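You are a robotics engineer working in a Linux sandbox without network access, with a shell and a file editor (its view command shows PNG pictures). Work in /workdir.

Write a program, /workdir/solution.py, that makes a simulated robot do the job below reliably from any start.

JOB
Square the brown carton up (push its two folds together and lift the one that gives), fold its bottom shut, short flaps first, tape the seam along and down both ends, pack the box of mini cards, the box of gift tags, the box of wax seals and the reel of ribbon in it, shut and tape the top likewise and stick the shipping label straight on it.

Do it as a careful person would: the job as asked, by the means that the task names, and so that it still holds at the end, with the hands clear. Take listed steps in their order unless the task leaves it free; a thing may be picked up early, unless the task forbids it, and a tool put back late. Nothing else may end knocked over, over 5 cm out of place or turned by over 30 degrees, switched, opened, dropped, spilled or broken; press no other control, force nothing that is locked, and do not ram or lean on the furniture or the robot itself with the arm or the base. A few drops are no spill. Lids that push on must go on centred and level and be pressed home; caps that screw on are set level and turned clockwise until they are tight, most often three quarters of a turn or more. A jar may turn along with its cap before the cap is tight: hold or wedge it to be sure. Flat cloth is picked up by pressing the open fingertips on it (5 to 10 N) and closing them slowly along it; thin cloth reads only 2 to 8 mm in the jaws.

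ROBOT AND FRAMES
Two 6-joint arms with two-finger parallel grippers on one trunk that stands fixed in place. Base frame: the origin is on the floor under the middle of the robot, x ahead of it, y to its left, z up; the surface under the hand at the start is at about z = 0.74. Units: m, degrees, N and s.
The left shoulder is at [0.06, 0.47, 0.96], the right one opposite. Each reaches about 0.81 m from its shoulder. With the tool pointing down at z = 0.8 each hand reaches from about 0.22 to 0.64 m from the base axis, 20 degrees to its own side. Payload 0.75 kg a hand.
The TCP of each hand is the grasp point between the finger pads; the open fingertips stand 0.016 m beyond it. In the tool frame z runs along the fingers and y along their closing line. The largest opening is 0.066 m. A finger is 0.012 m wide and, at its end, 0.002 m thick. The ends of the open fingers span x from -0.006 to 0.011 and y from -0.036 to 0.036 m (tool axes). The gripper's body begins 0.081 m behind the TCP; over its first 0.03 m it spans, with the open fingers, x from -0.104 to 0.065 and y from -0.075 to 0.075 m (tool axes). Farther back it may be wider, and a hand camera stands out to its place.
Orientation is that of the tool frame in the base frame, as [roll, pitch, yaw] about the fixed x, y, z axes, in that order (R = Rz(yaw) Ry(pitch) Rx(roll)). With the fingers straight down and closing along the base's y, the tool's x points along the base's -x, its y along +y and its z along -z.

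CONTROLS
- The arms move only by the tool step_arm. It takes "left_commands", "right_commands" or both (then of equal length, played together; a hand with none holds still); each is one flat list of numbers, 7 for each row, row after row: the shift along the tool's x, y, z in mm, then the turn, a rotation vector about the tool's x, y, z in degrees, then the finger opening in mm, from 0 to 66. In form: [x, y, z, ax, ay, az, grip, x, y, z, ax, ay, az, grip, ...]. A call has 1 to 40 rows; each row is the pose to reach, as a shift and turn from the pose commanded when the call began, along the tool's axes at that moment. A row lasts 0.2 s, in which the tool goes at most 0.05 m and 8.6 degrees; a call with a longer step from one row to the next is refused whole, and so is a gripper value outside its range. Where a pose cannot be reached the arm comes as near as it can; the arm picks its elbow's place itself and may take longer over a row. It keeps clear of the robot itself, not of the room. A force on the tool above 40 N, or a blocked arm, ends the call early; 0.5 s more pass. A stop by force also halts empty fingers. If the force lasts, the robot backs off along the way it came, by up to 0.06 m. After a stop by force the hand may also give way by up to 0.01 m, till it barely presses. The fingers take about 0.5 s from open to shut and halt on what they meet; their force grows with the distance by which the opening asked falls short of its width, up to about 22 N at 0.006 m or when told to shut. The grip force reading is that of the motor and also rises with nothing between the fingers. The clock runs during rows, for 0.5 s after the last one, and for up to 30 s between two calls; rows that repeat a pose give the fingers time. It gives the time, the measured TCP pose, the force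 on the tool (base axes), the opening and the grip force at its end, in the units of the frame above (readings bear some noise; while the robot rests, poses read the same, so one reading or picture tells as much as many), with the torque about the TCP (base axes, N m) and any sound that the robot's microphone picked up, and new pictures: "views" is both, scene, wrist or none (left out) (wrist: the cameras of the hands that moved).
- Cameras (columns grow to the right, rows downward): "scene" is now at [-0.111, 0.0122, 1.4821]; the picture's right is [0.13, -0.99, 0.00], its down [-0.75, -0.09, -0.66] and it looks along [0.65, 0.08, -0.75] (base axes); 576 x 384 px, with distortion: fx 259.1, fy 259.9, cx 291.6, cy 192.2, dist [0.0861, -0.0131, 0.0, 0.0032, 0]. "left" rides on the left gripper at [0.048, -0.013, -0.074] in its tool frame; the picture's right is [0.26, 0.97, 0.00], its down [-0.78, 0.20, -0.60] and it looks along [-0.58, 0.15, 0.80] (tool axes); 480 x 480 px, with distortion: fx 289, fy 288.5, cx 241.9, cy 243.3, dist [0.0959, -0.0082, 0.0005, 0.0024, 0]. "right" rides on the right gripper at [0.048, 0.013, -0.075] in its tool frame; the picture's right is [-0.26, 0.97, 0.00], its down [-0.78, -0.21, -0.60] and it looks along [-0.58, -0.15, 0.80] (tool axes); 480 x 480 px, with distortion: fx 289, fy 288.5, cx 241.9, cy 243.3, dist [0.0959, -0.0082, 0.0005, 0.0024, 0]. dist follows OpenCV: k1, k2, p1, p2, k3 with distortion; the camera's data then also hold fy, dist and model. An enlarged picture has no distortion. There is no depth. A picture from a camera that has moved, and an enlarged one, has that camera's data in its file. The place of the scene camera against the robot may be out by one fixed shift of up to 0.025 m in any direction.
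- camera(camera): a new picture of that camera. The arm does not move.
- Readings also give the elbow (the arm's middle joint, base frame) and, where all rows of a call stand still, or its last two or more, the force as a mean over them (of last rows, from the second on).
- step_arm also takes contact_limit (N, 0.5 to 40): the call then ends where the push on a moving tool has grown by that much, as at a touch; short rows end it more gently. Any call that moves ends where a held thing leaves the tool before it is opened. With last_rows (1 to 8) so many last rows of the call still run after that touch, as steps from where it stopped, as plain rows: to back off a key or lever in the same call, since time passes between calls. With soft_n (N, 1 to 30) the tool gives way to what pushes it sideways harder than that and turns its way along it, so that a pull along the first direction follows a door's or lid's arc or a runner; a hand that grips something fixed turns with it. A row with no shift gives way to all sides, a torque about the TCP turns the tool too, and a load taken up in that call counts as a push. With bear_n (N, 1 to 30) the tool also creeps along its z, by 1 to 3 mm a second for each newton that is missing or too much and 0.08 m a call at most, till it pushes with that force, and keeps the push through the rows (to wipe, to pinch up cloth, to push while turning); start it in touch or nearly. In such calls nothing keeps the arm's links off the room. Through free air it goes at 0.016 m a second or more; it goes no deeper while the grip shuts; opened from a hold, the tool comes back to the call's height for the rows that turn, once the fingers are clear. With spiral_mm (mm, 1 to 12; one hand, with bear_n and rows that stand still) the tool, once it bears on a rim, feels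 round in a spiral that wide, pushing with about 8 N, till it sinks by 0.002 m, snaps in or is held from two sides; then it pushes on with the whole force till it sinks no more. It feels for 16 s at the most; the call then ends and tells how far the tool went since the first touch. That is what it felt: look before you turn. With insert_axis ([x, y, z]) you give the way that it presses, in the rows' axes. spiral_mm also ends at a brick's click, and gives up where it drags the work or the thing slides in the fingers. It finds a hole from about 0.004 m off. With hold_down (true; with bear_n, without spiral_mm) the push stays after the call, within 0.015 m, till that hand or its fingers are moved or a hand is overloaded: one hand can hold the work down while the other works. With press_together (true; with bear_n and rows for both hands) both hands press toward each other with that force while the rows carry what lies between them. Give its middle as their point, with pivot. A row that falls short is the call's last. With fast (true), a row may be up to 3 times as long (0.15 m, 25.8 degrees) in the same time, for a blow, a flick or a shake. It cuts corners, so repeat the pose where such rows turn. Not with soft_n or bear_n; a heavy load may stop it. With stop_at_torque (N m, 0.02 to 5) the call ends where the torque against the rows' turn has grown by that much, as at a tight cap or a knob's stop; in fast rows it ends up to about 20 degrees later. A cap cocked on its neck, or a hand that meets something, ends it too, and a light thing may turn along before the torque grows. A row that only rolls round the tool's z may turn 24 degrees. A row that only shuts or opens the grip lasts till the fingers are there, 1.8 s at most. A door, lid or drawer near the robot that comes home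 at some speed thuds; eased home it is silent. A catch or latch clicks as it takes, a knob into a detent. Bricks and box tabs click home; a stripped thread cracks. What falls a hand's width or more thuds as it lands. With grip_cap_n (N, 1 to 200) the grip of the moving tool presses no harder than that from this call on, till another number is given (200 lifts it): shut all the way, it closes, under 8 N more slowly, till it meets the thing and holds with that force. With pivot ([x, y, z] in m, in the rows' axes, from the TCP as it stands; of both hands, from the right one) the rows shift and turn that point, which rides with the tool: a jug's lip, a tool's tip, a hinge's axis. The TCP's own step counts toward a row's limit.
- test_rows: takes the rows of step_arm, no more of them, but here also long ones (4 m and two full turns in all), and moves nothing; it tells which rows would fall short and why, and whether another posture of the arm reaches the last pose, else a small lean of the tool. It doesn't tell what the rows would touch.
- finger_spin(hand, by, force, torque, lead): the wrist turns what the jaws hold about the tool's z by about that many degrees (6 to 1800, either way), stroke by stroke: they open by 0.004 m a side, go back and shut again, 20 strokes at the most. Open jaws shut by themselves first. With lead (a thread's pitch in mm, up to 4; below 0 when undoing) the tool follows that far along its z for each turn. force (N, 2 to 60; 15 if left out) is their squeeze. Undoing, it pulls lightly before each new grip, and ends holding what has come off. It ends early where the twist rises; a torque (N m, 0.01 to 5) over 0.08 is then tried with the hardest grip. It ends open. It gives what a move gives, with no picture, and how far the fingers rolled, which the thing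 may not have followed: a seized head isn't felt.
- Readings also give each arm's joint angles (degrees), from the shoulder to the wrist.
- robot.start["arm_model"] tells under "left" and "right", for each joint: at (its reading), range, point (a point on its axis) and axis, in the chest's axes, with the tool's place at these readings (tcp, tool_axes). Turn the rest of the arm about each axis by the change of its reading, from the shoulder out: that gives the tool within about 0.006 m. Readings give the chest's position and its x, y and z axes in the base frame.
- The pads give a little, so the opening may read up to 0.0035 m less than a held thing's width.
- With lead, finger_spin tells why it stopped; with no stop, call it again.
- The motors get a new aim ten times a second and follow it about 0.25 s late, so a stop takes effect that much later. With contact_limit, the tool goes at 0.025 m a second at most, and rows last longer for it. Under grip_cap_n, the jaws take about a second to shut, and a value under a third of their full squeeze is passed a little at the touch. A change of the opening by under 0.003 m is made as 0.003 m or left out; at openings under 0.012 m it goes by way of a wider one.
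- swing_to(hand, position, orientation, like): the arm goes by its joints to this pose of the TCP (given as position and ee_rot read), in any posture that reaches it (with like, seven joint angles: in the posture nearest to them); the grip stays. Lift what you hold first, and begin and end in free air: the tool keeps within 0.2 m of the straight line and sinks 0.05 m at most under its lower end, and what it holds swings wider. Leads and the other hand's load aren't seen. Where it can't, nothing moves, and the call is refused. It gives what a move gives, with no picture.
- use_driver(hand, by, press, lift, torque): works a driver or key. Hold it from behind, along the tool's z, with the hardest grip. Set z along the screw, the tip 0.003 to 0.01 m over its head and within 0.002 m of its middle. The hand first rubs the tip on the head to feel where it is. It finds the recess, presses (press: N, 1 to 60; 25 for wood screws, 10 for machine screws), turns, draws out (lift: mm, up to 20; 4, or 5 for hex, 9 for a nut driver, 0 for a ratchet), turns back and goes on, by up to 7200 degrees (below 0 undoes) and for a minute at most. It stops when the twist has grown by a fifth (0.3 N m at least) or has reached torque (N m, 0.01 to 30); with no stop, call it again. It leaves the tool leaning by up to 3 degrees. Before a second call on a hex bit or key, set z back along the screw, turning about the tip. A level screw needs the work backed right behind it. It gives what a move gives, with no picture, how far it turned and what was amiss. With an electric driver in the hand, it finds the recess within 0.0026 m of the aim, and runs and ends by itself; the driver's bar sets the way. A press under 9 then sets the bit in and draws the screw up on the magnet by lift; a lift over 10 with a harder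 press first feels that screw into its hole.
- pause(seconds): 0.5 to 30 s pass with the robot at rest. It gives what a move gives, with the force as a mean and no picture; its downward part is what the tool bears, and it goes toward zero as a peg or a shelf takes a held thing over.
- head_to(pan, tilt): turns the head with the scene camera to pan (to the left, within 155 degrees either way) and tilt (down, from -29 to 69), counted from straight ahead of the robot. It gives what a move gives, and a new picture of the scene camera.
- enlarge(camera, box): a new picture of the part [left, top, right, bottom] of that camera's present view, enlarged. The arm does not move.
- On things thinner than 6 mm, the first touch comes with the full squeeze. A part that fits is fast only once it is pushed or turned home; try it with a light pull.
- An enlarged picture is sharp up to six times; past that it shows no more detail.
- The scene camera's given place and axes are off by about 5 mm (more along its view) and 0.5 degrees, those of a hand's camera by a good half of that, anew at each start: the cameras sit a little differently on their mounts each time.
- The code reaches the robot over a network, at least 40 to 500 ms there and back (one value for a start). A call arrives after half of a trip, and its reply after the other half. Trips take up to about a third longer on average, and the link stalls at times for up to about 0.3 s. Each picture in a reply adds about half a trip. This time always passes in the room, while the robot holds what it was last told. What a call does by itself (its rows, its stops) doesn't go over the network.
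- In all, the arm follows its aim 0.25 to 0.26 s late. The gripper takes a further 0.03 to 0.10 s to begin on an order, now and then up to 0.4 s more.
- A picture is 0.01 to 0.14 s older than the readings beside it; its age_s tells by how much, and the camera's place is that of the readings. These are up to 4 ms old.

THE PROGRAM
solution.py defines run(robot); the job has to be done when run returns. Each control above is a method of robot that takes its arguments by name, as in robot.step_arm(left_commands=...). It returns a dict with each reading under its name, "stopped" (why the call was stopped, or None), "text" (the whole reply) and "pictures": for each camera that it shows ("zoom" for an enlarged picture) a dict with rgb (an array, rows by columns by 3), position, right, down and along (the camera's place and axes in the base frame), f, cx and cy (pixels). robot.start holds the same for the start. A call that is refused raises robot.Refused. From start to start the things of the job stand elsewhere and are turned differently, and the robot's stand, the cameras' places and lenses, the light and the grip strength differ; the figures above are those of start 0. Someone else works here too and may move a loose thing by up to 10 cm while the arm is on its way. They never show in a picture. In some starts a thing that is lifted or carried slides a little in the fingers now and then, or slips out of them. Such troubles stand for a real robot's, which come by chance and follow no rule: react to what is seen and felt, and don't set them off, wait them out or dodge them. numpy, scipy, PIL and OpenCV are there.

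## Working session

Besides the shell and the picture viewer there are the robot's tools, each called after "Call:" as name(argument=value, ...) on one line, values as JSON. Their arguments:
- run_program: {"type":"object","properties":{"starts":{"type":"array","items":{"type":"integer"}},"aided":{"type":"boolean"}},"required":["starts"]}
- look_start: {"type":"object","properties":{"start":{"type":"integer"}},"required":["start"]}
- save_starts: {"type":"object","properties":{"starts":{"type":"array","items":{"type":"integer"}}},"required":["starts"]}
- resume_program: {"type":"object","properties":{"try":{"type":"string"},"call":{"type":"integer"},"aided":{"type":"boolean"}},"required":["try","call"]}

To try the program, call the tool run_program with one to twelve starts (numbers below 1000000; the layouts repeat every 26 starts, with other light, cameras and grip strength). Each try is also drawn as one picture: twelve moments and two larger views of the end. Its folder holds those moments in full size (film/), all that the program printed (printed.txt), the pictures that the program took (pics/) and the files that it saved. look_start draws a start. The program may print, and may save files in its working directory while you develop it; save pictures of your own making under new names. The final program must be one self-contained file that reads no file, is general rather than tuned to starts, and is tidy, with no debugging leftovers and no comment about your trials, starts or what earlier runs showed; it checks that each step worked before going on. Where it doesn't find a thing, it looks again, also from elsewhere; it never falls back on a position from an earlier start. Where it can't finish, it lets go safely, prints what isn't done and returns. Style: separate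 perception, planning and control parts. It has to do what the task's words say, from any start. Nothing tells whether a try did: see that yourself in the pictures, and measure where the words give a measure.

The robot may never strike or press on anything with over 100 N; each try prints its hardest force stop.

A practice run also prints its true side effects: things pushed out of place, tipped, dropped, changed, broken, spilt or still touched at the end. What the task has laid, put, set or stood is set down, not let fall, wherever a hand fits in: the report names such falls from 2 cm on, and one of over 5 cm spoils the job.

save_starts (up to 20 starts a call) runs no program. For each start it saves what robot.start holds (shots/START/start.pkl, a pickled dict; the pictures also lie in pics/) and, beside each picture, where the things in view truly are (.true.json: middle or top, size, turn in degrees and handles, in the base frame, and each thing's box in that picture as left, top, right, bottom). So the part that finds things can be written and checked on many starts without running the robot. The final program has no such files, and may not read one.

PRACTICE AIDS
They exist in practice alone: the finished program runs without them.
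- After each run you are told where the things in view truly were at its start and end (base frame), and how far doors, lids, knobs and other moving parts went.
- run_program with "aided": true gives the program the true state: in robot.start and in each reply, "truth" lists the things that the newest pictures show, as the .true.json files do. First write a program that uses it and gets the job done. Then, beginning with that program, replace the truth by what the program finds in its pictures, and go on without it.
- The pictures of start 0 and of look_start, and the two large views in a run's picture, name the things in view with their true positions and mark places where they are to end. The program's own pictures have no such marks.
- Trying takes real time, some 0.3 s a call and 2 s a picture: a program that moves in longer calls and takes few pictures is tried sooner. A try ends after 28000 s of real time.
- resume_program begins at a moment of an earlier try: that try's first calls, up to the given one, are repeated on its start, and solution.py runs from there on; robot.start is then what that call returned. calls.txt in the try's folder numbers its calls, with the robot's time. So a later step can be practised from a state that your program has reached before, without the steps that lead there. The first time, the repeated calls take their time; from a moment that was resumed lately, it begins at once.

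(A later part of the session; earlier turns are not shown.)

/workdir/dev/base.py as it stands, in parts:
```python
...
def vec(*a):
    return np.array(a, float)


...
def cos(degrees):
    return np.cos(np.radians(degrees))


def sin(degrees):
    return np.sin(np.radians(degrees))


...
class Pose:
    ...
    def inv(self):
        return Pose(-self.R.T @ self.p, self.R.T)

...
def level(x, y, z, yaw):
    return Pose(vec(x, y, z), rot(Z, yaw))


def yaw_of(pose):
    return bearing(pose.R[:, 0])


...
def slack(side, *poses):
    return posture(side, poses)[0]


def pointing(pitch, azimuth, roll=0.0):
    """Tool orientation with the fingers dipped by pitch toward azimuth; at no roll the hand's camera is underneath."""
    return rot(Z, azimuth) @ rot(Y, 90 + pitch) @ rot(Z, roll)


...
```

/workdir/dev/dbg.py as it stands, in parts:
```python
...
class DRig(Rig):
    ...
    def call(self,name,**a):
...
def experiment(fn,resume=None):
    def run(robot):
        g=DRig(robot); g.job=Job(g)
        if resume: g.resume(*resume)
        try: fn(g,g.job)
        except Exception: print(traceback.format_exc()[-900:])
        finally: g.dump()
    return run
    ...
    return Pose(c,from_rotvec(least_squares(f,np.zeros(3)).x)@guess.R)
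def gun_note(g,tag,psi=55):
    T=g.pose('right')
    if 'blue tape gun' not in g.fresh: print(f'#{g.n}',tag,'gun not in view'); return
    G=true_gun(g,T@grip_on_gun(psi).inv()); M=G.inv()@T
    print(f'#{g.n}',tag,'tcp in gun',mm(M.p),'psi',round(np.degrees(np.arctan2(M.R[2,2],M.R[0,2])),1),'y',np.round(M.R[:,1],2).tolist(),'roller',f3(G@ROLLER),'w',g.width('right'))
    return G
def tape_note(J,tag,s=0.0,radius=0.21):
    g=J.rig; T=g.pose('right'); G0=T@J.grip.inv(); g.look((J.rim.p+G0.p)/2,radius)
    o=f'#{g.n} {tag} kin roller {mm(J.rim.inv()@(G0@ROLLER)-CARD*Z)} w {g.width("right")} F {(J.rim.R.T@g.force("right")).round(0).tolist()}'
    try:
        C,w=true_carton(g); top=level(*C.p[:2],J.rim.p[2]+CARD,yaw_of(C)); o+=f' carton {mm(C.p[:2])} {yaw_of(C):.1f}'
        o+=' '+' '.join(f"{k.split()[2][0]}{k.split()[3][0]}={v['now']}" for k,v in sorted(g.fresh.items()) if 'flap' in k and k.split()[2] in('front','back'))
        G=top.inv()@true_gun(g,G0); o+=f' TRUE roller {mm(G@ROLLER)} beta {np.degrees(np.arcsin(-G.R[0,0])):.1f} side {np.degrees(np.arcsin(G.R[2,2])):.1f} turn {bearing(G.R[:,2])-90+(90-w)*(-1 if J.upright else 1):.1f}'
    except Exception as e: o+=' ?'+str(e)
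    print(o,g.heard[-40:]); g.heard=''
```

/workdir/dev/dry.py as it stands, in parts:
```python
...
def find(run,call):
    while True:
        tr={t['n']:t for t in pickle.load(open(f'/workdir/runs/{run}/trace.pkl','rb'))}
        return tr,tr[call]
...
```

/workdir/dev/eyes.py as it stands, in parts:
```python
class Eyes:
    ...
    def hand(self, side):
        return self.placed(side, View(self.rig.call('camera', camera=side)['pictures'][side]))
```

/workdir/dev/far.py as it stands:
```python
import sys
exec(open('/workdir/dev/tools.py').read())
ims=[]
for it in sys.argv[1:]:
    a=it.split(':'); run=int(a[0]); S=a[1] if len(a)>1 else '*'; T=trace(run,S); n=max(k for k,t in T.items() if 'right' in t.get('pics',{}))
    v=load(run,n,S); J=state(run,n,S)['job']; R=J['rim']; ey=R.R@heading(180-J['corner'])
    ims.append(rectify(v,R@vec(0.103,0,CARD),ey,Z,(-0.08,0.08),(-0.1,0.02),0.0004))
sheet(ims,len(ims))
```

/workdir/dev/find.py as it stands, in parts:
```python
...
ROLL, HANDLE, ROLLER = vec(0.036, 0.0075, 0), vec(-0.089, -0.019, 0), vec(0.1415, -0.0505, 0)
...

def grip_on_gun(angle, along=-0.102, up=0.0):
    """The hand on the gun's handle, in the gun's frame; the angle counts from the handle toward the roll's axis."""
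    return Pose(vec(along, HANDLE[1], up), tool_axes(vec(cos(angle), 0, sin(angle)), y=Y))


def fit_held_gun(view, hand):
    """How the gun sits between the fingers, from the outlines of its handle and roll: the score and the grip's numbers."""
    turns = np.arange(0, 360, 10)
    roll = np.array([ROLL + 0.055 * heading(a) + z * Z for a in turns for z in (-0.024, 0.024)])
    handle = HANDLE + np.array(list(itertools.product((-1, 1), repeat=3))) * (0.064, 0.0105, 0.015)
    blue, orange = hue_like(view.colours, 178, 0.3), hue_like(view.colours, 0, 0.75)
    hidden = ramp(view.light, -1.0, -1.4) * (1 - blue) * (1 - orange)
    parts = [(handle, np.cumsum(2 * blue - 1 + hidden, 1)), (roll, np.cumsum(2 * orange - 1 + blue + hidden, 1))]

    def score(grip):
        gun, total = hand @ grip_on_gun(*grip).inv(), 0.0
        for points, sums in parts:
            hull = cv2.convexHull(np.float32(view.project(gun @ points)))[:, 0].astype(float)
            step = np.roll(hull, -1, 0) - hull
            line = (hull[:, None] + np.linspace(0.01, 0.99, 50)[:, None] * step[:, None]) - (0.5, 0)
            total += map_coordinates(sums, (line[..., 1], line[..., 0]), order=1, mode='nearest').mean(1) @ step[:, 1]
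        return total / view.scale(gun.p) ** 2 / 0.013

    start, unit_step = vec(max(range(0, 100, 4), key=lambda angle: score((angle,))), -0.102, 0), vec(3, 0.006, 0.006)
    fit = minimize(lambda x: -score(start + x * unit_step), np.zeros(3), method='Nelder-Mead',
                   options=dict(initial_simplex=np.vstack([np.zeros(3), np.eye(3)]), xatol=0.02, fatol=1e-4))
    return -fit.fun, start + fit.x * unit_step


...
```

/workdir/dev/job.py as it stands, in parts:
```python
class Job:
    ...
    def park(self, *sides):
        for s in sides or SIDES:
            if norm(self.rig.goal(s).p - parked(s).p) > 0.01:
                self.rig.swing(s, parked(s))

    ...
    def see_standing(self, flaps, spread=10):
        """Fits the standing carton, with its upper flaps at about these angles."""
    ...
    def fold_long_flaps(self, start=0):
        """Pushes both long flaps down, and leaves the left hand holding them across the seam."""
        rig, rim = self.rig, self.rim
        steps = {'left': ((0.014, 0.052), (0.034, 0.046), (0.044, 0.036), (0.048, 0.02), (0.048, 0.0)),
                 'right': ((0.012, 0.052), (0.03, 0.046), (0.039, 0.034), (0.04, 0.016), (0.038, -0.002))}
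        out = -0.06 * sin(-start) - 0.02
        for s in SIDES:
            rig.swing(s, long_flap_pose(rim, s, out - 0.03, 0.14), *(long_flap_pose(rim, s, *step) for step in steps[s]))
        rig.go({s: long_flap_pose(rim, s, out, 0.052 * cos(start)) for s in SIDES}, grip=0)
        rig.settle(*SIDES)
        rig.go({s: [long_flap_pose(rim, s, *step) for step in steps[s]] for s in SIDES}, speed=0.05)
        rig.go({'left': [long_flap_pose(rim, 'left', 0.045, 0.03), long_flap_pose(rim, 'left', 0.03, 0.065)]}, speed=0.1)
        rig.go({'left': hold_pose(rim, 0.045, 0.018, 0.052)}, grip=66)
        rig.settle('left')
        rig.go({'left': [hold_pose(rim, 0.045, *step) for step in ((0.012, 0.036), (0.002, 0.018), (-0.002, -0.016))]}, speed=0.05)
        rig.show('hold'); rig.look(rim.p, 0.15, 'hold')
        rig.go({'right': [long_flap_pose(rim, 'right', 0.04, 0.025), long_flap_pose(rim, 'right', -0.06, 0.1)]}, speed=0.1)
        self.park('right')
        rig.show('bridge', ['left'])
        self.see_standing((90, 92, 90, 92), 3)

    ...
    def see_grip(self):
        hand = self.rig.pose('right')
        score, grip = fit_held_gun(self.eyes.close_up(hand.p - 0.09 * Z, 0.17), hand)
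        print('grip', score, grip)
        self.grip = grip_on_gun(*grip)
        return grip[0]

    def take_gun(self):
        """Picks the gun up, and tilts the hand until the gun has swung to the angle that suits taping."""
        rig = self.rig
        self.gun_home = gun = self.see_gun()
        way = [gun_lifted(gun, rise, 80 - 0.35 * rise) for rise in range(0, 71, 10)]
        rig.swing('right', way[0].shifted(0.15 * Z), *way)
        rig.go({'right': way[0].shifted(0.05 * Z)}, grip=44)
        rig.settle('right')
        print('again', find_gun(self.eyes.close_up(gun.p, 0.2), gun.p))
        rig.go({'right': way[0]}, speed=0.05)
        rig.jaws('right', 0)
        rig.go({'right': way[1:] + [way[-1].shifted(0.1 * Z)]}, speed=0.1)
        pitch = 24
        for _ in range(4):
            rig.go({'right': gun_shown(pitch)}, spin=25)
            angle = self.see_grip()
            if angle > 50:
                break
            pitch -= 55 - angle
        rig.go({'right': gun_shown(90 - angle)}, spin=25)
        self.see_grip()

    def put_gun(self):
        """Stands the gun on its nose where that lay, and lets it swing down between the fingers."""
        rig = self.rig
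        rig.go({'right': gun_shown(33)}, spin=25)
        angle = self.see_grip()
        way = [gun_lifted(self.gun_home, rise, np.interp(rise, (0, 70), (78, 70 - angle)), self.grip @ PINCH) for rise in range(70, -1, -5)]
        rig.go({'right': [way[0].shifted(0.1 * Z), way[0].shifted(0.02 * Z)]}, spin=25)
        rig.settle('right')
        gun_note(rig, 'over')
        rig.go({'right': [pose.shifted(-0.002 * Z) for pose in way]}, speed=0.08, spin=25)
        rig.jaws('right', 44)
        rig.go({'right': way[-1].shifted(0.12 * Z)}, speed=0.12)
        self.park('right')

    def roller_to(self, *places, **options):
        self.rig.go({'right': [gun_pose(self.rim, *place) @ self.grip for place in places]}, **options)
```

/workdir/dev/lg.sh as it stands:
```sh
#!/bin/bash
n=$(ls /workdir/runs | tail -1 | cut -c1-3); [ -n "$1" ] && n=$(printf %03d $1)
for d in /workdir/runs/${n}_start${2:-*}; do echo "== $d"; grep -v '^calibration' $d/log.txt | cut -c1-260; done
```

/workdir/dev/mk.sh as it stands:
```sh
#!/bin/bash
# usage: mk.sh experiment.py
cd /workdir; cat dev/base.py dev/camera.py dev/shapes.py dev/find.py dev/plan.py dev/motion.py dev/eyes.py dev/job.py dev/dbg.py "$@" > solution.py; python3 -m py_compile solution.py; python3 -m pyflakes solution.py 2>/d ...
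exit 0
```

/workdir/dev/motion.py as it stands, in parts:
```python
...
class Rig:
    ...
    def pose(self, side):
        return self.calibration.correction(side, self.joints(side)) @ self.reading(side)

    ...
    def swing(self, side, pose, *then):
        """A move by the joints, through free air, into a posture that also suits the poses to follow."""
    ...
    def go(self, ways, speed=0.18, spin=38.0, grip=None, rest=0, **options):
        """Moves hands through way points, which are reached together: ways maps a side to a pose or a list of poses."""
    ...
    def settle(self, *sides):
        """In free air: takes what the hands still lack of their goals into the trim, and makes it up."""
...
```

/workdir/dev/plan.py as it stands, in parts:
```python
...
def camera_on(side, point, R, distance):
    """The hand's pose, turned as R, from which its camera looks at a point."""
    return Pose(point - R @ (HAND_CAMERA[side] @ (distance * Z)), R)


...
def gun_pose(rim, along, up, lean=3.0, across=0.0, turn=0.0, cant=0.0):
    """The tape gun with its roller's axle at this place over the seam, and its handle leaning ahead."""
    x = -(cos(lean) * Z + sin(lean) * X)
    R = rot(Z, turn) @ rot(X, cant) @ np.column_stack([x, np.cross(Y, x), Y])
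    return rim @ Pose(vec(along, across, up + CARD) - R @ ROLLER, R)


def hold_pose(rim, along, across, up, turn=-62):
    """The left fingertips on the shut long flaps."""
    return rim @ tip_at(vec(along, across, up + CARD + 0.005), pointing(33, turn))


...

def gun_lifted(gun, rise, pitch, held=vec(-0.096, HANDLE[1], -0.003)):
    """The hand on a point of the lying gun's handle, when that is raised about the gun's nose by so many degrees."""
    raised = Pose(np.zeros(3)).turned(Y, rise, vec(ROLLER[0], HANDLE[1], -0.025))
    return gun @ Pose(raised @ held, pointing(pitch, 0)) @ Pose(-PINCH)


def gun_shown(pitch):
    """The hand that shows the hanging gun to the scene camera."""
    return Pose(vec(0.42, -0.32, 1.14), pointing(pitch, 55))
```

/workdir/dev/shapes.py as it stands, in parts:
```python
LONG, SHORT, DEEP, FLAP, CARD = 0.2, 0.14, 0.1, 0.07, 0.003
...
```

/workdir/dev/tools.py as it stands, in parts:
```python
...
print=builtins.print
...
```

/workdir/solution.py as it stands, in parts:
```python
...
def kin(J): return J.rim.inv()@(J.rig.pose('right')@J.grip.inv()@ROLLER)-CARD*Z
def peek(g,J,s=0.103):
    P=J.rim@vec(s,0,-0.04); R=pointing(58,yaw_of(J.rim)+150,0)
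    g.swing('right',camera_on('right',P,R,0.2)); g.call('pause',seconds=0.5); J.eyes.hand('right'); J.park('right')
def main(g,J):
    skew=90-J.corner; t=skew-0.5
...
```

View /workdir/out/m.png

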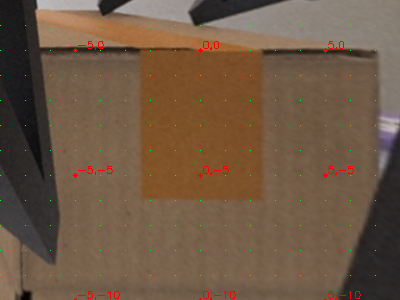

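```bash
cd /workdir
cat > /tmp/g.py <<'EOF'
exec(open('/workdir/dev/tools.py').read())
places=[(-0.14,-0.055,3),(-0.075,-0.055,8),(-0.075,0.0,8),(-0.09,0.02,3),(0,-0.01,3),(0.105,0.016,3),(0.118,0.018,45),(0.126,0.016,74),(0.126,-0.02,74),(0.095,-0.05,74),(0.09,-0.055,30),(0.15,0.04,3)]
for site in ((0.355,-0.04,-50),(0.355,-0.06,-50),(0.355,-0.06,-58),(0.37,-0.07,-55)):
  for psi in (30,35,40,45,50,57):
    o=[]
    for z in (0.9105,0.843):
        rim=level(site[0],site[1],z,site[2]); grip=grip_on_gun(psi,-0.078-0.01*cos(psi),-0.01*sin(psi))
        P=[gun_pose(rim,*p)@grip for p in places]
        o.append(f"{slack('right',*P):.0f} "+' '.join(f"{slack('right',p):.0f}" for p in P))
    print(site,psi,' | '.join(o))
EOF
python3 /tmp/g.py; grep -h "gf=" runs/0[45]*/log.txt | grep -o "w=0.00[0-9]* gf=[0-9.]*" | sort | uniq -c | sort -k3 | awk '{print $2,$3}' | tr '\n' ';' | cut -c1-900
```

```text
(0.355, -0.04, -50) 30 1 40 54 49 1 52 49 40 28 25 27 59 44 | 19 42 53 54 48 57 62 48 23 19 20 57 59
(0.355, -0.04, -50) 35 29 44 57 55 34 59 57 47 31 29 30 62 52 | 22 45 56 57 51 60 65 51 26 22 22 59 66
(0.355, -0.04, -50) 40 32 48 59 58 51 62 66 53 35 32 32 64 61 | 25 47 58 59 54 62 68 54 29 25 25 61 69
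(0.355, -0.04, -50) 45 35 50 61 61 55 65 70 59 38 35 35 67 69 | 27 49 59 61 56 64 70 56 32 27 27 63 71
(0.355, -0.04, -50) 50 37 52 63 63 58 67 73 62 41 37 37 69 73 | 29 50 60 63 58 66 72 59 34 30 29 64 73
(0.355, -0.04, -50) 57 40 54 64 66 61 70 76 65 44 41 40 68 76 | 11 51 61 64 60 67 71 61 37 32 31 61 74
(0.355, -0.06, -50) 30 25 46 58 51 30 53 50 38 26 25 27 58 45 | 19 47 57 58 52 61 64 46 22 19 19 58 59
(0.355, -0.06, -50) 35 28 49 60 59 48 61 58 45 31 28 30 63 53 | 22 49 59 60 55 63 68 52 26 22 22 60 67
(0.355, -0.06, -50) 40 32 52 63 62 56 66 66 51 34 32 32 66 61 | 24 51 61 63 58 66 71 54 29 25 24 62 71
(0.355, -0.06, -50) 45 34 54 65 65 59 68 73 57 38 34 35 68 69 | 27 53 62 65 60 68 73 57 31 27 27 64 73
(0.355, -0.06, -50) 50 37 56 66 67 62 71 75 62 40 37 37 70 75 | 28 54 63 66 62 69 74 59 34 29 28 65 76
(0.355, -0.06, -50) 57 40 58 68 69 64 73 78 66 44 40 40 66 79 | 31 54 64 67 64 70 68 62 37 32 31 59 71
(0.355, -0.06, -58) 30 -0 32 55 48 -0 51 51 46 33 34 37 66 46 | 29 41 54 55 47 59 64 54 34 30 29 65 60
(0.355, -0.06, -58) 35 30 42 57 55 30 58 58 52 37 39 39 70 54 | 31 43 56 57 51 62 70 59 36 32 31 67 68
(0.355, -0.06, -58) 40 42 45 60 59 50 64 66 58 42 42 42 73 62 | 32 45 58 60 53 64 72 64 38 34 32 65 74
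(0.355, -0.06, -58) 45 44 48 61 61 54 66 73 64 46 44 44 69 70 | 34 47 59 61 55 66 75 66 41 36 34 60 77
(0.355, -0.06, -58) 50 45 49 63 63 56 68 77 70 50 47 45 65 77 | 17 48 60 62 57 67 73 66 43 38 35 56 74
(0.355, -0.06, -58) 57 19 51 64 65 59 70 78 69 54 49 48 59 81 | 32 48 60 64 59 68 67 60 45 40 37 51 68
(0.37, -0.07, -55) 30 18 43 56 50 18 53 51 42 29 29 31 61 45 | 23 44 56 56 50 60 64 49 27 23 23 60 60
(0.37, -0.07, -55) 35 33 47 59 58 46 60 58 48 34 33 33 66 54 | 25 47 58 59 54 63 69 55 30 26 25 63 67
(0.37, -0.07, -55) 40 36 49 62 61 54 65 66 54 39 36 36 68 62 | 28 49 60 61 56 65 71 58 32 28 28 65 72
(0.37, -0.07, -55) 45 38 52 63 63 57 68 73 60 42 38 38 71 70 | 29 50 61 63 58 67 73 60 35 31 29 66 75
(0.37, -0.07, -55) 50 40 53 65 65 60 70 76 65 44 41 40 70 76 | 31 51 62 65 60 68 74 62 37 33 31 62 77
(0.37, -0.07, -55) 57 43 55 66 68 62 72 79 69 48 44 43 64 80 | 31 52 62 66 62 70 67 65 40 35 33 56 70
w=0.0003 gf=20.4;w=0.0011 gf=21.6;w=0.002 gf=33.0;w=0.0021 gf=33.2;
```

```bash
cd /workdir; cat dev/shapes.py; sed -n '1,84p' dev/find.py; sed -n '/^def lying_carton/,$p' dev/find.py; sed -n '/^def standing_carton/,/^$/p' dev/find.py | head -0
```

```text
LONG, SHORT, DEEP, FLAP, CARD = 0.2, 0.14, 0.1, 0.07, 0.003
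WIDEST = 135.0
SHORT_FLAP, LONG_FLAP = {'left': 3, 'right': 1}, {'left': 0, 'right': 2}


class Carton:
    """The carton: x runs along the long walls, y to the front wall, z to the top. Flap angles count inward."""

    def __init__(self, pose, corner=90.0, bottom=(0, 0, 0, 0), top=(0, 0, 0, 0)):
        self.pose, self.corner, self.bottom, self.top = pose, corner, np.array(bottom, float), np.array(top, float)

    def faces(self):
        """The outer faces of the four walls, bottom flaps and top flaps, each as a corner and two edges."""
        across = heading(-self.corner)
        faces = np.zeros((3, 4, 3, 3))
        walls = ((X, -SHORT / 2 * across, LONG), (across, LONG / 2 * X, SHORT),
                 (-X, SHORT / 2 * across, LONG), (-across, -LONG / 2 * X, SHORT))
        for i, (along, middle, length) in enumerate(walls):
            out = np.cross(Z, along)
            hinge, width, flap = (DEEP / 2, 0.198, 0.0705) if length == LONG else (DEEP / 2 - CARD, 0.134, 0.072)
            faces[0, i] = middle + CARD * out - (length / 2 + 0.002) * along - hinge * Z, (length + 0.004) * along, 2 * hinge * Z
            for k, (end, fold) in enumerate(((-Z, self.bottom[i]), (Z, self.top[i]))):
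                c, s = np.cos(np.radians(fold)), np.sin(np.radians(fold))
                root = middle + CARD * (c * out + max(s, 0) * end) + hinge * end
                faces[k + 1, i] = root - width / 2 * along, width * along, flap * (c * end - s * out)
        faces = faces.reshape(12, 3, 3) @ self.pose.R.T
        faces[:, 0] += self.pose.p
        return faces


def cast(faces, origin, rays):
    """For each ray the nearest face that it meets (-1 for none) and its distance."""
    corner, u, v = faces.transpose(1, 0, 2)
    normal = np.cross(u, v)
    duals = np.linalg.inv(np.stack([u, v, normal], -1))
    far = ((corner - origin) * normal).sum(1) / (rays @ normal.T + 1e-15)
    a, b = (((origin - corner) * d).sum(1) + far * (rays @ d.T) for d in (duals[:, 0], duals[:, 1]))
    far = np.where((far > 0) & (a >= 0) & (a <= 1) & (b >= 0) & (b <= 1), far, 9.0)
    nearest = far.min(1)
    return np.where(nearest < 9, far.argmin(1), -1), nearest


def rim(faces, count=12):
    """Points round the edges of the faces, with the edges' directions and their faces' numbers."""
    t = (np.arange(count) + 0.7) / (count + 0.4)
    a, b = np.concatenate([t, t, 0 * t, 0 * t + 1]), np.concatenate([0 * t, 0 * t + 1, t, t])
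    points = faces[:, None, 0] + a[:, None] * faces[:, None, 1] + b[:, None] * faces[:, None, 2]
    return points.reshape(-1, 3), np.repeat(faces[:, 1:], 2 * count, 1).reshape(-1, 3), np.repeat(np.arange(len(faces)), 4 * count)


def match_edges(view, faces, reach):
    """Looks across each visible edge of the card for the edge in the picture, up to reach (m) away."""
    points, ways, owner = rim(faces)
    px, scale = view.project(points), view.scale(points)
    tangent = view.project(points + 0.01 * ways) - px
    tangent /= np.linalg.norm(tangent, axis=1, keepdims=True) + 1e-9
    normal = tangent[:, ::-1] * [1, -1]
    distance = np.linalg.norm(points - view.pose.p, axis=1)
    sides = [cast(faces, view.pose.p, view.rays(px + s * 0.003 * scale[:, None] * normal)) for s in (-1, 1)]
    (face_a, _), (face_b, _) = sides
    open_view = cast(faces, view.pose.p, (points - view.pose.p) / distance[:, None])[1] > distance - 0.004
    planes = np.cross(faces[:, 1], faces[:, 2])
    planes /= np.linalg.norm(planes, axis=1, keepdims=True)
    outline = (face_a < 0) != (face_b < 0)
    bend = (face_a >= 0) & (face_b >= 0) & ((np.abs((planes[face_a] * planes[face_b]).sum(1)) < 0.85)
                                            | (np.abs(sides[0][1] - sides[1][1]) > 0.03) & (face_a != face_b))
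    inside = (px > 3).all(1) & (px < np.array(view.light.shape[::-1]) - 4).all(1)
    use = np.flatnonzero(open_view & inside & (outline | bend) & ((face_a == owner) | (face_b == owner)))
    normal = np.where((face_a < 0)[:, None], -normal, normal)[use]
    step = np.maximum(0.5, reach * scale[use] / 14)
    offsets = np.arange(-17, 18) * step[:, None]
    grid = px[use, None, None] + offsets[..., None, None] * normal[:, None, None] \
        + np.arange(-2, 3)[:, None] * (0.0012 * scale[use, None] * tangent[use])[:, None, None]
    strip = view.sample(view.colours, grid).mean(2)
    card, light = card_like(strip), np.nan_to_num(strip[..., 0], nan=-3)
    before, after = (lambda a: (a[:, :-6] + a[:, 1:-5] + a[:, 2:-4]) / 3), (lambda a: (a[:, 4:-2] + a[:, 5:-1] + a[:, 6:]) / 3)
    outer = (before(card) - after(card)) * ramp(light[:, 6:], -1.1, -0.8)
    inner = np.tanh(np.abs(before(light) - after(light)) / 0.25) * np.minimum(before(card), after(card))
    score = np.where(outline[use, None], outer, inner) * (1 - 0.3 * np.linspace(-1, 1, 29) ** 2)
    near = np.abs(np.arange(29) - score.argmax(1)[:, None]) <= 3
    peak = near * np.maximum(score - 0.6 * score.max(1, keepdims=True), 0) + 1e-9 * near
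    found = (peak * offsets[:, 3:-3]).sum(1) / peak.sum(1)
    weight = ramp(score.max(1), 0.12, 0.5) * np.where(outline[use], 1.0, 0.6)
    return use, normal, px[use] + found[:, None] * normal, weight, scale[use]


def fit_faces(views, build, start, spread, reaches=(0.02, 0.012, 0.007, 0.004)):
    """Varies the numbers of build until its faces lie on the card's edges. Returns them and the share of edge that fits."""
    start, spread = np.array(start, float), np.array(spread, float)
    x = start.copy()
    for reach in reaches:
        matches = [match_edges(view, build(x), reach) for view in views]

        def misses(x):
            points = rim(build(x))[0]
            return np.concatenate([((view.project(points[use]) - px) * normal).sum(1) / scale
                                   for view, (use, normal, px, _, scale) in zip(views, matches)])

        weight = np.concatenate([m[3] for m in matches])
        slopes = np.column_stack([(misses(x + 0.01 * s) - misses(x - 0.01 * s)) / 0.02 for s in np.diag(spread)])
        miss, move = misses(x), np.zeros(len(x))
        for width in np.geomspace(reach, reach / 5, 6):
            w = weight / (1 + ((miss + slopes @ move) / width) ** 2) ** 2 / 0.004 ** 2
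            move = np.linalg.solve(slopes.T @ (w[:, None] * slopes) + np.eye(len(x)), (start - x) / spread - slopes.T @ (w * miss))
        x = x + move * spread
    fits = (weight > 0.2) & (np.abs(misses(x)) < 0.0025)
    return x, fits.sum() / max(len(fits), 1)


GOODS = {  # size, inset of the top's coloured border, hue, least colour strength
    'box of mini cards': (vec(0.095, 0.056, 0.034), 0.0078, 27, 0.16),
    'box of gift tags': (vec(0.085, 0.046, 0.028), 0.0065, -54, 0.12),
    'box of wax seals': (vec(0.060, 0.050, 0.030), 0.0060, 178, 0.16),
    'reel of ribbon': (vec(0.054, 0.054, 0.028), 0.0035, -36, 0.55)}
REEL = 'reel of ribbon'
ROLL, HANDLE, ROLLER = vec(0.036, 0.0075, 0), vec(-0.089, -0.019, 0), vec(0.1415, -0.0505, 0)
GUN_HEIGHT, FEEDER_TOP = TABLE + 0.029, TABLE + 0.075


def ground_map(view, z, step, middle=(0.52, 0.0), half=(0.34, 0.66)):
    """The view as a map of the plane at height z: its points and their colours."""
    xs, ys = (m + np.arange(-h, h, step) for m, h in zip(middle, half))
    grid = np.stack(np.meshgrid(xs, ys, [z], indexing='ij'), -1)[:, :, 0]
    return grid, view.sample(view.colours, view.project(grid))


def oblong(length, width):
    return lambda x, y: np.maximum(np.abs(x) - length / 2, np.abs(y) - width / 2)


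def disc(radius):
    return lambda x, y: np.hypot(x, y) - radius


def best_match(grid, likeness, shape, ring, turns):
    """Where on a map a shape stands out most from the ring round it: the score and the pose."""
    step = grid[1, 0, 0] - grid[0, 0, 0]
    n = int(np.hypot(1 - shape(1.0, 0.0) + ring, 1 - shape(0.0, 1.0) + ring) / step) + 1
    x, y = np.mgrid[-n:n + 1, -n:n + 1] * step
    found = []
    for turn in turns:
        out = shape(x * cos(turn) + y * sin(turn), y * cos(turn) - x * sin(turn))
        inside = ramp(out, step / 2, -step / 2)
        around = (1 - inside) * ramp(out, ring + step / 2, ring - step / 2)
        inside = inside * (out > -1.5 * ring)
        score = cv2.filter2D(likeness.astype(np.float32), -1, inside / inside.sum() - around / around.sum(),
                             borderType=cv2.BORDER_CONSTANT)
        at = np.unravel_index(score.argmax(), score.shape)
        found.append((score[at], level(*grid[at], turn)))
    return max(found, key=lambda f: f[0])


def find_shape(view, z, likeness, shape, ring, turns, near=None):
    """A coarse search of the table, or of the place near, and a fine one."""
    area = {} if near is None else dict(middle=near[:2], half=(0.17, 0.17))
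    grid, colours = ground_map(view, z, 0.002, **area)
    _, pose = best_match(grid, likeness(colours), shape, ring, turns)
    grid, colours = ground_map(view, z, 0.0007, pose.p[:2], (0.075, 0.075))
    return best_match(grid, likeness(colours), shape, ring, yaw_of(pose) + np.arange(-4, 4.1, 1.0) if len(turns) > 1 else turns)


def find_good(view, name, floor=TABLE, near=None):
    """The score and the pose of the middle of a good's top."""
    size, border, hue, strength = GOODS[name]
    if name == REEL:
        return find_shape(view, floor + size[2], lambda c: hue_like(c, hue, strength), disc(size[0] / 2 - border), border, [0], near)
    return find_shape(view, floor + size[2], lambda c: -hue_like(c, hue, strength), oblong(*(size[:2] - 2 * border)), border,
                      np.arange(-90, 90, 6.0), near)


def find_label(view, near=None):
    """The score and the pose of the label on its feeder, with x pointing from its free end to the other."""
    return max((find_shape(view, FEEDER_TOP, lambda c: ramp(np.nan_to_num(c[..., 0], nan=grey), grey - 0.15, grey + 0.15),
                           oblong(0.1, 0.06), 0.004, np.arange(-50, 51, 5.0), near) for grey in (-0.4, -0.7, -1.0)), key=lambda f: f[0])


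def find_gun(view, near=None):
    """The score and the pose of the lying tape gun, from the blue core of its roll and its blue handle."""
    def blue(colours):
        return hue_like(colours, 178, 0.4)

    score, core = find_shape(view, GUN_HEIGHT + 0.025, lambda c: (blue(c) - hue_like(c, 3, 0.45)) / 2, disc(0.0375), 0.012, [0], near)
    grid, colours = ground_map(view, GUN_HEIGHT, 0.001, core.p[:2], (0.24, 0.24))
    span = norm(grid[..., :2] - core.p[:2])
    count, labels, stats, centres = cv2.connectedComponentsWithStats(np.uint8((blue(colours) > 0.5) & (span > 0.085) & (span < 0.17)))
    if count < 2:
        return 0.0, core
    handle = grid[labels == 1 + stats[1:, cv2.CC_STAT_AREA].argmax()]
    out = np.median(span[labels == 1 + stats[1:, cv2.CC_STAT_AREA].argmax()])
    yaw = bearing(core.p - handle.mean(0)) - np.degrees(np.arcsin((ROLL - HANDLE)[1] / out))
    return score * min(1.0, len(handle) / 1500), level(*core.p[:2], GUN_HEIGHT, yaw) @ Pose(-ROLL)


def lying_carton(x, y, yaw, corner):
    """The opened carton lying on its front wall, whose middle is at x, y."""
    way = heading(yaw)
    middle = vec(x, y, TABLE + CARD) + SHORT / 2 * (cos(corner) * way + sin(corner) * Z)
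    return Carton(Pose(middle, np.column_stack([way, -Z, np.cross(Z, way)])), corner)


def standing_carton(upright, x, y, yaw, corner, *flaps):
    """The carton on its shut bottom, or else upside down on its open flaps; flaps are the angles of the upper four."""
    height = TABLE + DEEP / 2 + (CARD if upright else 0.0705)
    return Carton(level(x, y, height, yaw), corner, [90 * upright] * 4, flaps)
```

```bash
cd /workdir; python3 - <<'EOF'
p=open('dev/plan.py').read()
p=p.replace("held=vec(-0.096, HANDLE[1], -0.003)","held=vec(-0.068, HANDLE[1], 0.0)")
open('dev/plan.py','w').write(p)
f=open('dev/find.py').read()
f=f.replace("def grip_on_gun(angle, along=-0.102, up=0.0):","def grip_on_gun(angle, along=-0.085, up=-0.005):").replace("key=lambda angle: score((angle,))), -0.102, 0)","key=lambda angle: score((angle,))), -0.085, -0.005)")
open('dev/find.py','w').write(f)
j=open('dev/job.py').read()
j=j.replace("(-0.002, -0.016))]}","(-0.002, -0.028))]}")
j=j.replace('''        pitch = 24
        for _ in range(4):
            rig.go({'right': gun_shown(pitch)}, spin=25)
            angle = self.see_grip()
            if angle > 50:
                break
            pitch -= 55 - angle
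''','''        pitch = 28
        for _ in range(4):
            rig.go({'right': gun_shown(pitch)}, spin=25)
            angle = self.see_grip()
            if angle > 36:
                break
            pitch -= 41 - angle
''')
j=j.replace("rig.go({'right': gun_shown(33)}, spin=25)","rig.go({'right': gun_shown(48)}, spin=25)")
j+='''
    def roller(self):
        """Where the roller's axle is read to be, from the middle of the carton's upper face."""
        return self.rim.inv() @ (self.rig.pose('right') @ self.grip.inv() @ ROLLER) - CARD * Z

    def tape_near_end(self):
        """Sticks the tape to the near wall and rolls it up over the edge."""
        rig, set_square = self.rig, (5, 0, 88.5 - self.corner)
        self.roller_to((0, 0.05, 3, -0.11), (-0.15, 0.05, 3, -0.06), (-0.145, 0.02, *set_square), (-0.14, -0.052, *set_square))
        rig.settle('right')
        tape_note(self, 'pre')
        self.roller_to((-0.068, -0.052, *set_square), speed=0.04)
        tape_note(self, 'in')
        self.roller_to((-0.068, -0.012, *set_square), speed=0.02)
        tape_note(self, 'up')
        for up in (0.008, 0.014, 0.02, 0.026):
            self.roller_to((-0.088, up), speed=0.02)
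            if self.roller()[2] > 0.015:
                break
        tape_note(self, 'over')
        self.roller_to((-0.088, -0.01, 3, 0, 0, -0.5), (-0.05, -0.01, 3, 0, 0, -0.5), speed=0.025)
        tape_note(self, 'top')

    def tape_along(self):
        rig, rim = self.rig, self.rim
        rig.go({'left': [hold_pose(rim, 0.045, 0, 0.02), hold_pose(rim, 0.03, 0.06, 0.03, -70), hold_pose(rim, 0, 0.055, 0.02, -75)]}, speed=0.08)
        rig.go({'left': hold_pose(rim, 0, 0.055, -0.03, -75)}, speed=0.05)
        self.roller_to((0.1, -0.01, 3, 0, 0, -0.5), speed=0.03)
        tape_note(self, 'end')

    def tape_far_end(self):
        rig, turn = self.rig, 90 - self.corner
        self.roller_to((0.104, -0.008), (0.104, 0.016), speed=0.03)
        self.roller_to((0.11, 0.018, 20), (0.118, 0.018, 45), (0.128, 0.014, 70, 0, turn), (0.126, -0.018, 70, 0, turn), speed=0.04, spin=20)
        tape_note(self, 'low')
        self.roller_to((0.094, -0.018, 70, 0, turn), speed=0.025)
        tape_note(self, 'in')
        self.roller_to((0.094, -0.036, 70, 0, turn), speed=0.02)
        tape_note(self, 'down')
        self.roller_to((0.1, -0.042, 45, 0, turn), (0.1, -0.048, 28, 0, turn), speed=0.03, spin=18)
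        tape_note(self, 'tilt')
        self.roller_to((0.1, -0.078, 28, 0, turn), speed=0.025)
        tape_note(self, 'pull')
        self.roller_to((0.145, -0.06, 25, 0, turn), (0.15, 0.05, 3), speed=0.06, spin=20)
'''
open('dev/job.py','w').write(j)
d=open('dev/dbg.py').read()
d=d.replace("def gun_note(g,tag,psi=55)","def gun_note(g,tag,psi=40)").replace("def tape_note(J,tag,s=0.0,radius=0.21)","def tape_note(J,tag,s=0.0,radius=0.19)")
d+='''def peek(g,J,s=0.103):
    P=J.rim@vec(s,0,-0.04); R=pointing(58,yaw_of(J.rim)+150,0)
    g.swing('right',camera_on('right',P,R,0.2)); g.call('pause',seconds=0.5); J.eyes.hand('right'); J.park('right')
'''
open('dev/dbg.py','w').write(d)
EOF
cat > exp/a9.py <<'EOF'
def main(g,J):
    J.see_standing((0,92,0,92),4)
    J.fold_long_flaps()
    J.take_gun(); gun_note(g,'held')
    J.tape_near_end(); J.tape_along(); J.tape_far_end()
    J.put_gun()
    peek(g,J)
    g.go({'left':hold_pose(J.rim,0,0.07,0.08,-75)}); J.park()
    J.see_standing((90,92,90,92),3)
run=experiment(main,('060_start16',140))
EOF
dev/mk.sh exp/a9.py
```

```text
(no output)
```

Call:
resume_program(try="060_start16", call=140, aided=true)

```text
start 16: the program ran to its end; ended at 358 s after 81 calls; force stops 0; side effects: none; picture: runs/074_start16/film.png
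truly, at the start (base frame, m): brown carton middle [0.44, 0.0, 0.741], turned -90.0 degrees; box of mini cards middle [0.299, 0.243, 0.757], turned -88.0 degrees; brown carton inside top [0.395, 0.0, 0.813], turned -90.0 degrees; box of gift tags middle [0.345, 0.384, 0.754], turned -103.0 degrees; box of wax seals middle [0.606, 0.231, 0.755], turned -131.0 degrees; reel of ribbon middle [0.492, 0.278, 0.754], turned -41.0 degrees; shipping label middle [0.648, -0.27, 0.815], turned -90.0 degrees; brown carton back bottom flap middle [0.355, -0.14, 0.75], turned to 0.0 degrees (shut 90.0, open 0.0); brown carton front bottom flap middle [0.355, 0.0, 0.741], turned to 0.0 degrees (shut 90.0, open 0.0); brown carton back wall middle [0.44, -0.14, 0.75], turned to 178.0 degrees (shut 90.0, open 0.0); brown carton left bottom flap middle [0.358, 0.03, 0.747], turned to 0.0 degrees (shut 90.0, open 0.0); brown carton left wall middle [0.44, 0.03, 0.747], turned to 2.0 degrees (shut 90.0, open 0.0); brown carton back top flap middle [0.525, -0.14, 0.75], turned to 0.0 degrees (shut 90.0, open 0.0); brown carton front top flap middle [0.525, 0.0, 0.741], turned to 0.0 degrees (shut 90.0, open 0.0); brown carton left top flap middle [0.522, 0.03, 0.747], turned to 0.0 degrees (shut 90.0, open 0.0); blue tape gun middle [0.474, -0.416, 0.769], turned 10.0 degrees
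truly, at the end (base frame, m): brown carton middle [0.299, -0.095, 0.86], turned -48.0 degrees; box of mini cards middle [0.299, 0.243, 0.757], turned -88.0 degrees; brown carton inside top [0.352, -0.048, 0.905], turned -48.0 degrees; box of gift tags middle [0.345, 0.384, 0.754], turned -103.0 degrees; box of wax seals middle [0.606, 0.231, 0.755], turned -131.0 degrees; reel of ribbon middle [0.492, 0.278, 0.754], turned -41.0 degrees; shipping label middle [0.648, -0.27, 0.815], turned -90.0 degrees; brown carton front bottom flap middle [0.325, -0.072, 0.91], turned to 90.2 degrees (shut 90.0, open 0.0); blue tape gun middle [0.465, -0.421, 0.769], turned 9.0 degrees; brown carton right bottom flap middle [0.399, -0.098, 0.906], turned to 91.9 degrees (shut 90.0, open 0.0); brown carton right wall middle [0.422, -0.125, 0.86], turned to 87.2 degrees (shut 90.0, open 0.0)
truly, parts that move: brown carton back bottom flap turns from 90 (shut) to 0 (open) degrees: 0 at the start, -10 to 90.4 on the way, 90.4 at the end; brown carton front bottom flap turns from 90 (shut) to 0 (open) degrees: 0 at the start, 0 to 90.4 on the way, 90.2 at the end; brown carton back wall turns from 90 (shut) to 0 (open) degrees: 178 at the start, 45 to 178 on the way, 92.8 at the end; brown carton left bottom flap turns from 90 (shut) to 0 (open) degrees: 0 at the start, 0 to 160.5 on the way, 90.4 at the end; brown carton left wall turns from 90 (shut) to 0 (open) degrees: 2 at the start, 2 to 135 on the way, 87.2 at the end; brown carton back top flap turns from 90 (shut) to 0 (open) degrees: 0 at the start, -0.6 to 3.2 on the way, 1.6 at the end; brown carton front top flap turns from 90 (shut) to 0 (open) degrees: 0 at the start, 0 to 3.7 on the way, 2.2 at the end; brown carton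 left top flap turns from 90 (shut) to 0 (open) degrees: 0 at the start, 0 to 0 on the way, -0 at the end
```

```bash
cd /workdir; dev/lg.sh; python3 dev/far.py 74; cp out/m.png out/m1.png; python3 dev/mm.py 5 0.6 - L20
```

```text
== /workdir/runs/074_start16
#141 standing [0.3597, -0.0413] [-45.7, 92.5, 0.2, 91.6, -0.2, 92.0] 0.83 TRUE 0.3508 -0.0469 -46.2 87.4 rb=92.0
#154 hold l tip=[0.3894, -0.0771, 0.9161] err=[-0.3, -2.2, 25.6] rerr=[-2.3, -0.1, 0.7] w=0.0659 gf=0.1 q=[45, 44, 67, 67, 56, -96]
#154 hold r tip=[0.3386, -0.0613, 0.9166] err=[1.7, 2.3, 8.1] rerr=[0.7, -1.0, 0.6] w=0.0 gf=24.0 q=[62, 9, 126, -125, 19, 134]
#155 hold carton [0.296, -0.094, 0.86] -46.0 90 Bb=89.7 bw=92.8 fb=90.4 ft=2.5 lb=90.0 lw=87.2 rb=91.9
#157 bridge l tip=[0.3889, -0.0778, 0.9162] err=[-0.9, -2.9, 25.7] rerr=[-2.4, 0.2, 0.7] w=0.0659 gf=0.1 q=[45, 44, 67, 67, 56, -97]
#158 standing [0.3586, -0.0405] [-45.7, 91.9, 90.3, 92.0, 89.9, 92.0] 0.7 TRUE 0.3499 -0.0471 -46.2 87.2 bb=90.1 fb=90.4 ft=2.5 lb=90.1 rb=91.9
gun 0.9278792 P([ 0.4842 -0.4098  0.769 ] z[0. 0. 1.] x[0.982 0.189 0.   ])
again (np.float32(0.9251608), P([ 0.4841 -0.4099  0.769 ] z[0. 0. 1.] x[0.983 0.185 0.   ]))
grip 0.5405941437120153 [16.9564 -0.0827  0.    ]
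grip 0.7265072972675943 [40.6304 -0.0833 -0.0044]
grip 0.5710943408942316 [41.8916 -0.0863 -0.0024]
#175 held tcp in gun [-89.8, -21.3, 4.9] psi 42.2 y [-0.03, 1.0, 0.01] roller [0.4473, -0.352, 0.9052] w 0.0217
#179 pre kin roller [-139.5, 0.6, -53.8] w 0.0217 F [-3.0, 3.0, -10.0] carton [349.9, -47.1] -46.2 bb=90.3 bt=0.7 fb=90.4 ft=2.4 TRUE roller [-129.9, 7.5, -51.1] beta 3.9 side 0.0 turn -0.6 
  #180 step_arm stopped=None ['heard: rip']
#181 in kin roller [-91.6, -0.6, -51.1] w 0.0228 F [-16.0, 19.0, 1.0] carton [355.6, -51.8] -47.0 bb=90.3 bt=0.7 fb=90.3 TRUE roller [-111.4, 5.2, -49.8] beta 13.1 side -0.0 turn 1.8 heard: rip
  #182 step_arm stopped=None ['heard: rip, rip']
#183 up kin roller [-91.2, 2.3, -4.7] w 0.0228 F [3.0, -16.0, -14.0] carton [355.6, -51.8] -47.0 bb=90.3 bt=0.7 fb=90.3 TRUE roller [-110.2, 6.1, -3.8] beta 13.1 side -0.0 turn -0.2 heard: rip, rip
  #184 step_arm stopped=None ['heard: rip']
#186 over kin roller [-87.8, 6.8, 20.2] w 0.0217 F [10.0, -18.0, -16.0] carton [355.6, -51.8] -47.0 bb=90.4 bt=0.7 fb=90.4 TRUE roller [-86.1, 9.8, 19.9] beta 2.6 side -0.0 turn 4.8 heard: rip
  #187 step_arm stopped=None ['heard: rip']
#188 top kin roller [-56.8, 8.9, 11.5] w 0.0217 F [-9.0, 14.0, 12.0] carton [356.6, -50.8] -47.0 bb=90.4 bt=1.7 fb=90.4 TRUE roller [-54.5, 9.5, 11.2] beta 3.6 side 1.0 turn 5.2 heard: rip
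  #191 step_arm stopped=None ['heard: rip, rip, rip, rip, rip']
#192 end kin roller [95.3, 10.7, 13.3] w 0.0217 F [-2.0, 14.0, 11.0] carton [356.6, -50.8] -47.0 bb=90.4 bt=1.6 fb=90.4 TRUE roller [100.7, 12.2, 10.9] beta 2.6 side 1.0 turn 5.3 heard: rip, rip, rip, rip, rip
#196 low kin roller [127.8, -0.4, -9.2] w 0.0217 F [4.0, 1.0, 2.0] carton [356.6, -50.8] -47.0 bb=90.4 bt=1.6 fb=90.3 TRUE roller [124.1, 0.2, -18.5] beta 69.4 side 1.0 turn 3.2 
  #197 step_arm stopped=None ['heard: rip']
#198 in kin roller [110.0, 1.5, -15.5] w 0.0226 F [21.0, 13.0, -8.0] carton [356.6, -49.8] -47.0 bb=90.4 bt=2.0 fb=90.3 TRUE roller [117.9, 9.0, -42.1] beta 62.5 side 0.0 turn -1.3 heard: rip
  #199 step_arm stopped=None ['heard: rip']
#200 down kin roller [108.7, 1.8, -28.7] w 0.0226 F [8.0, 0.0, 2.0] carton [355.2, -48.6] -47.8 bb=90.4 bt=3.2 fb=90.3 TRUE roller [118.1, 10.8, -55.1] beta 62.6 side 0.0 turn -0.5 heard: rip
#202 tilt kin roller [107.4, 2.8, -40.6] w 0.0226 F [10.0, 14.0, -0.0] carton [355.2, -48.6] -47.8 bb=90.4 bt=3.2 fb=90.3 TRUE roller [131.3, 11.2, -51.6] beta 21.6 side 1.0 turn 1.0 
#204 pull kin roller [125.5, 12.1, -58.2] w 0.0227 F [14.0, 7.0, 14.0] carton [355.2, -48.6] -47.8 bb=90.4 bt=3.2 fb=90.3 TRUE roller [147.5, 13.7, -69.6] beta 20.5 side 2.0 turn 2.4 
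  #205 step_arm stopped=None ['heard: snap']
grip 0.5650689567653169 [41.3916 -0.0895 -0.0021]
#210 over tcp in gun [-89.7, -12.0, 4.2] psi 44.3 y [-0.06, 1.0, -0.06] roller [0.6387, -0.453, 0.767] w 0.0217
#221 standing [0.3615, -0.0437] [-47.2, 92.5, 90.1, 92.0, 89.9, 92.0] 0.7 TRUE 0.3542 -0.0496 -47.8 87.2 fb=90.2 rb=91.9
wall 329 s, sim 357.9 calls 221
/workdir/runs/074_start16 20 (1725, 920)
```

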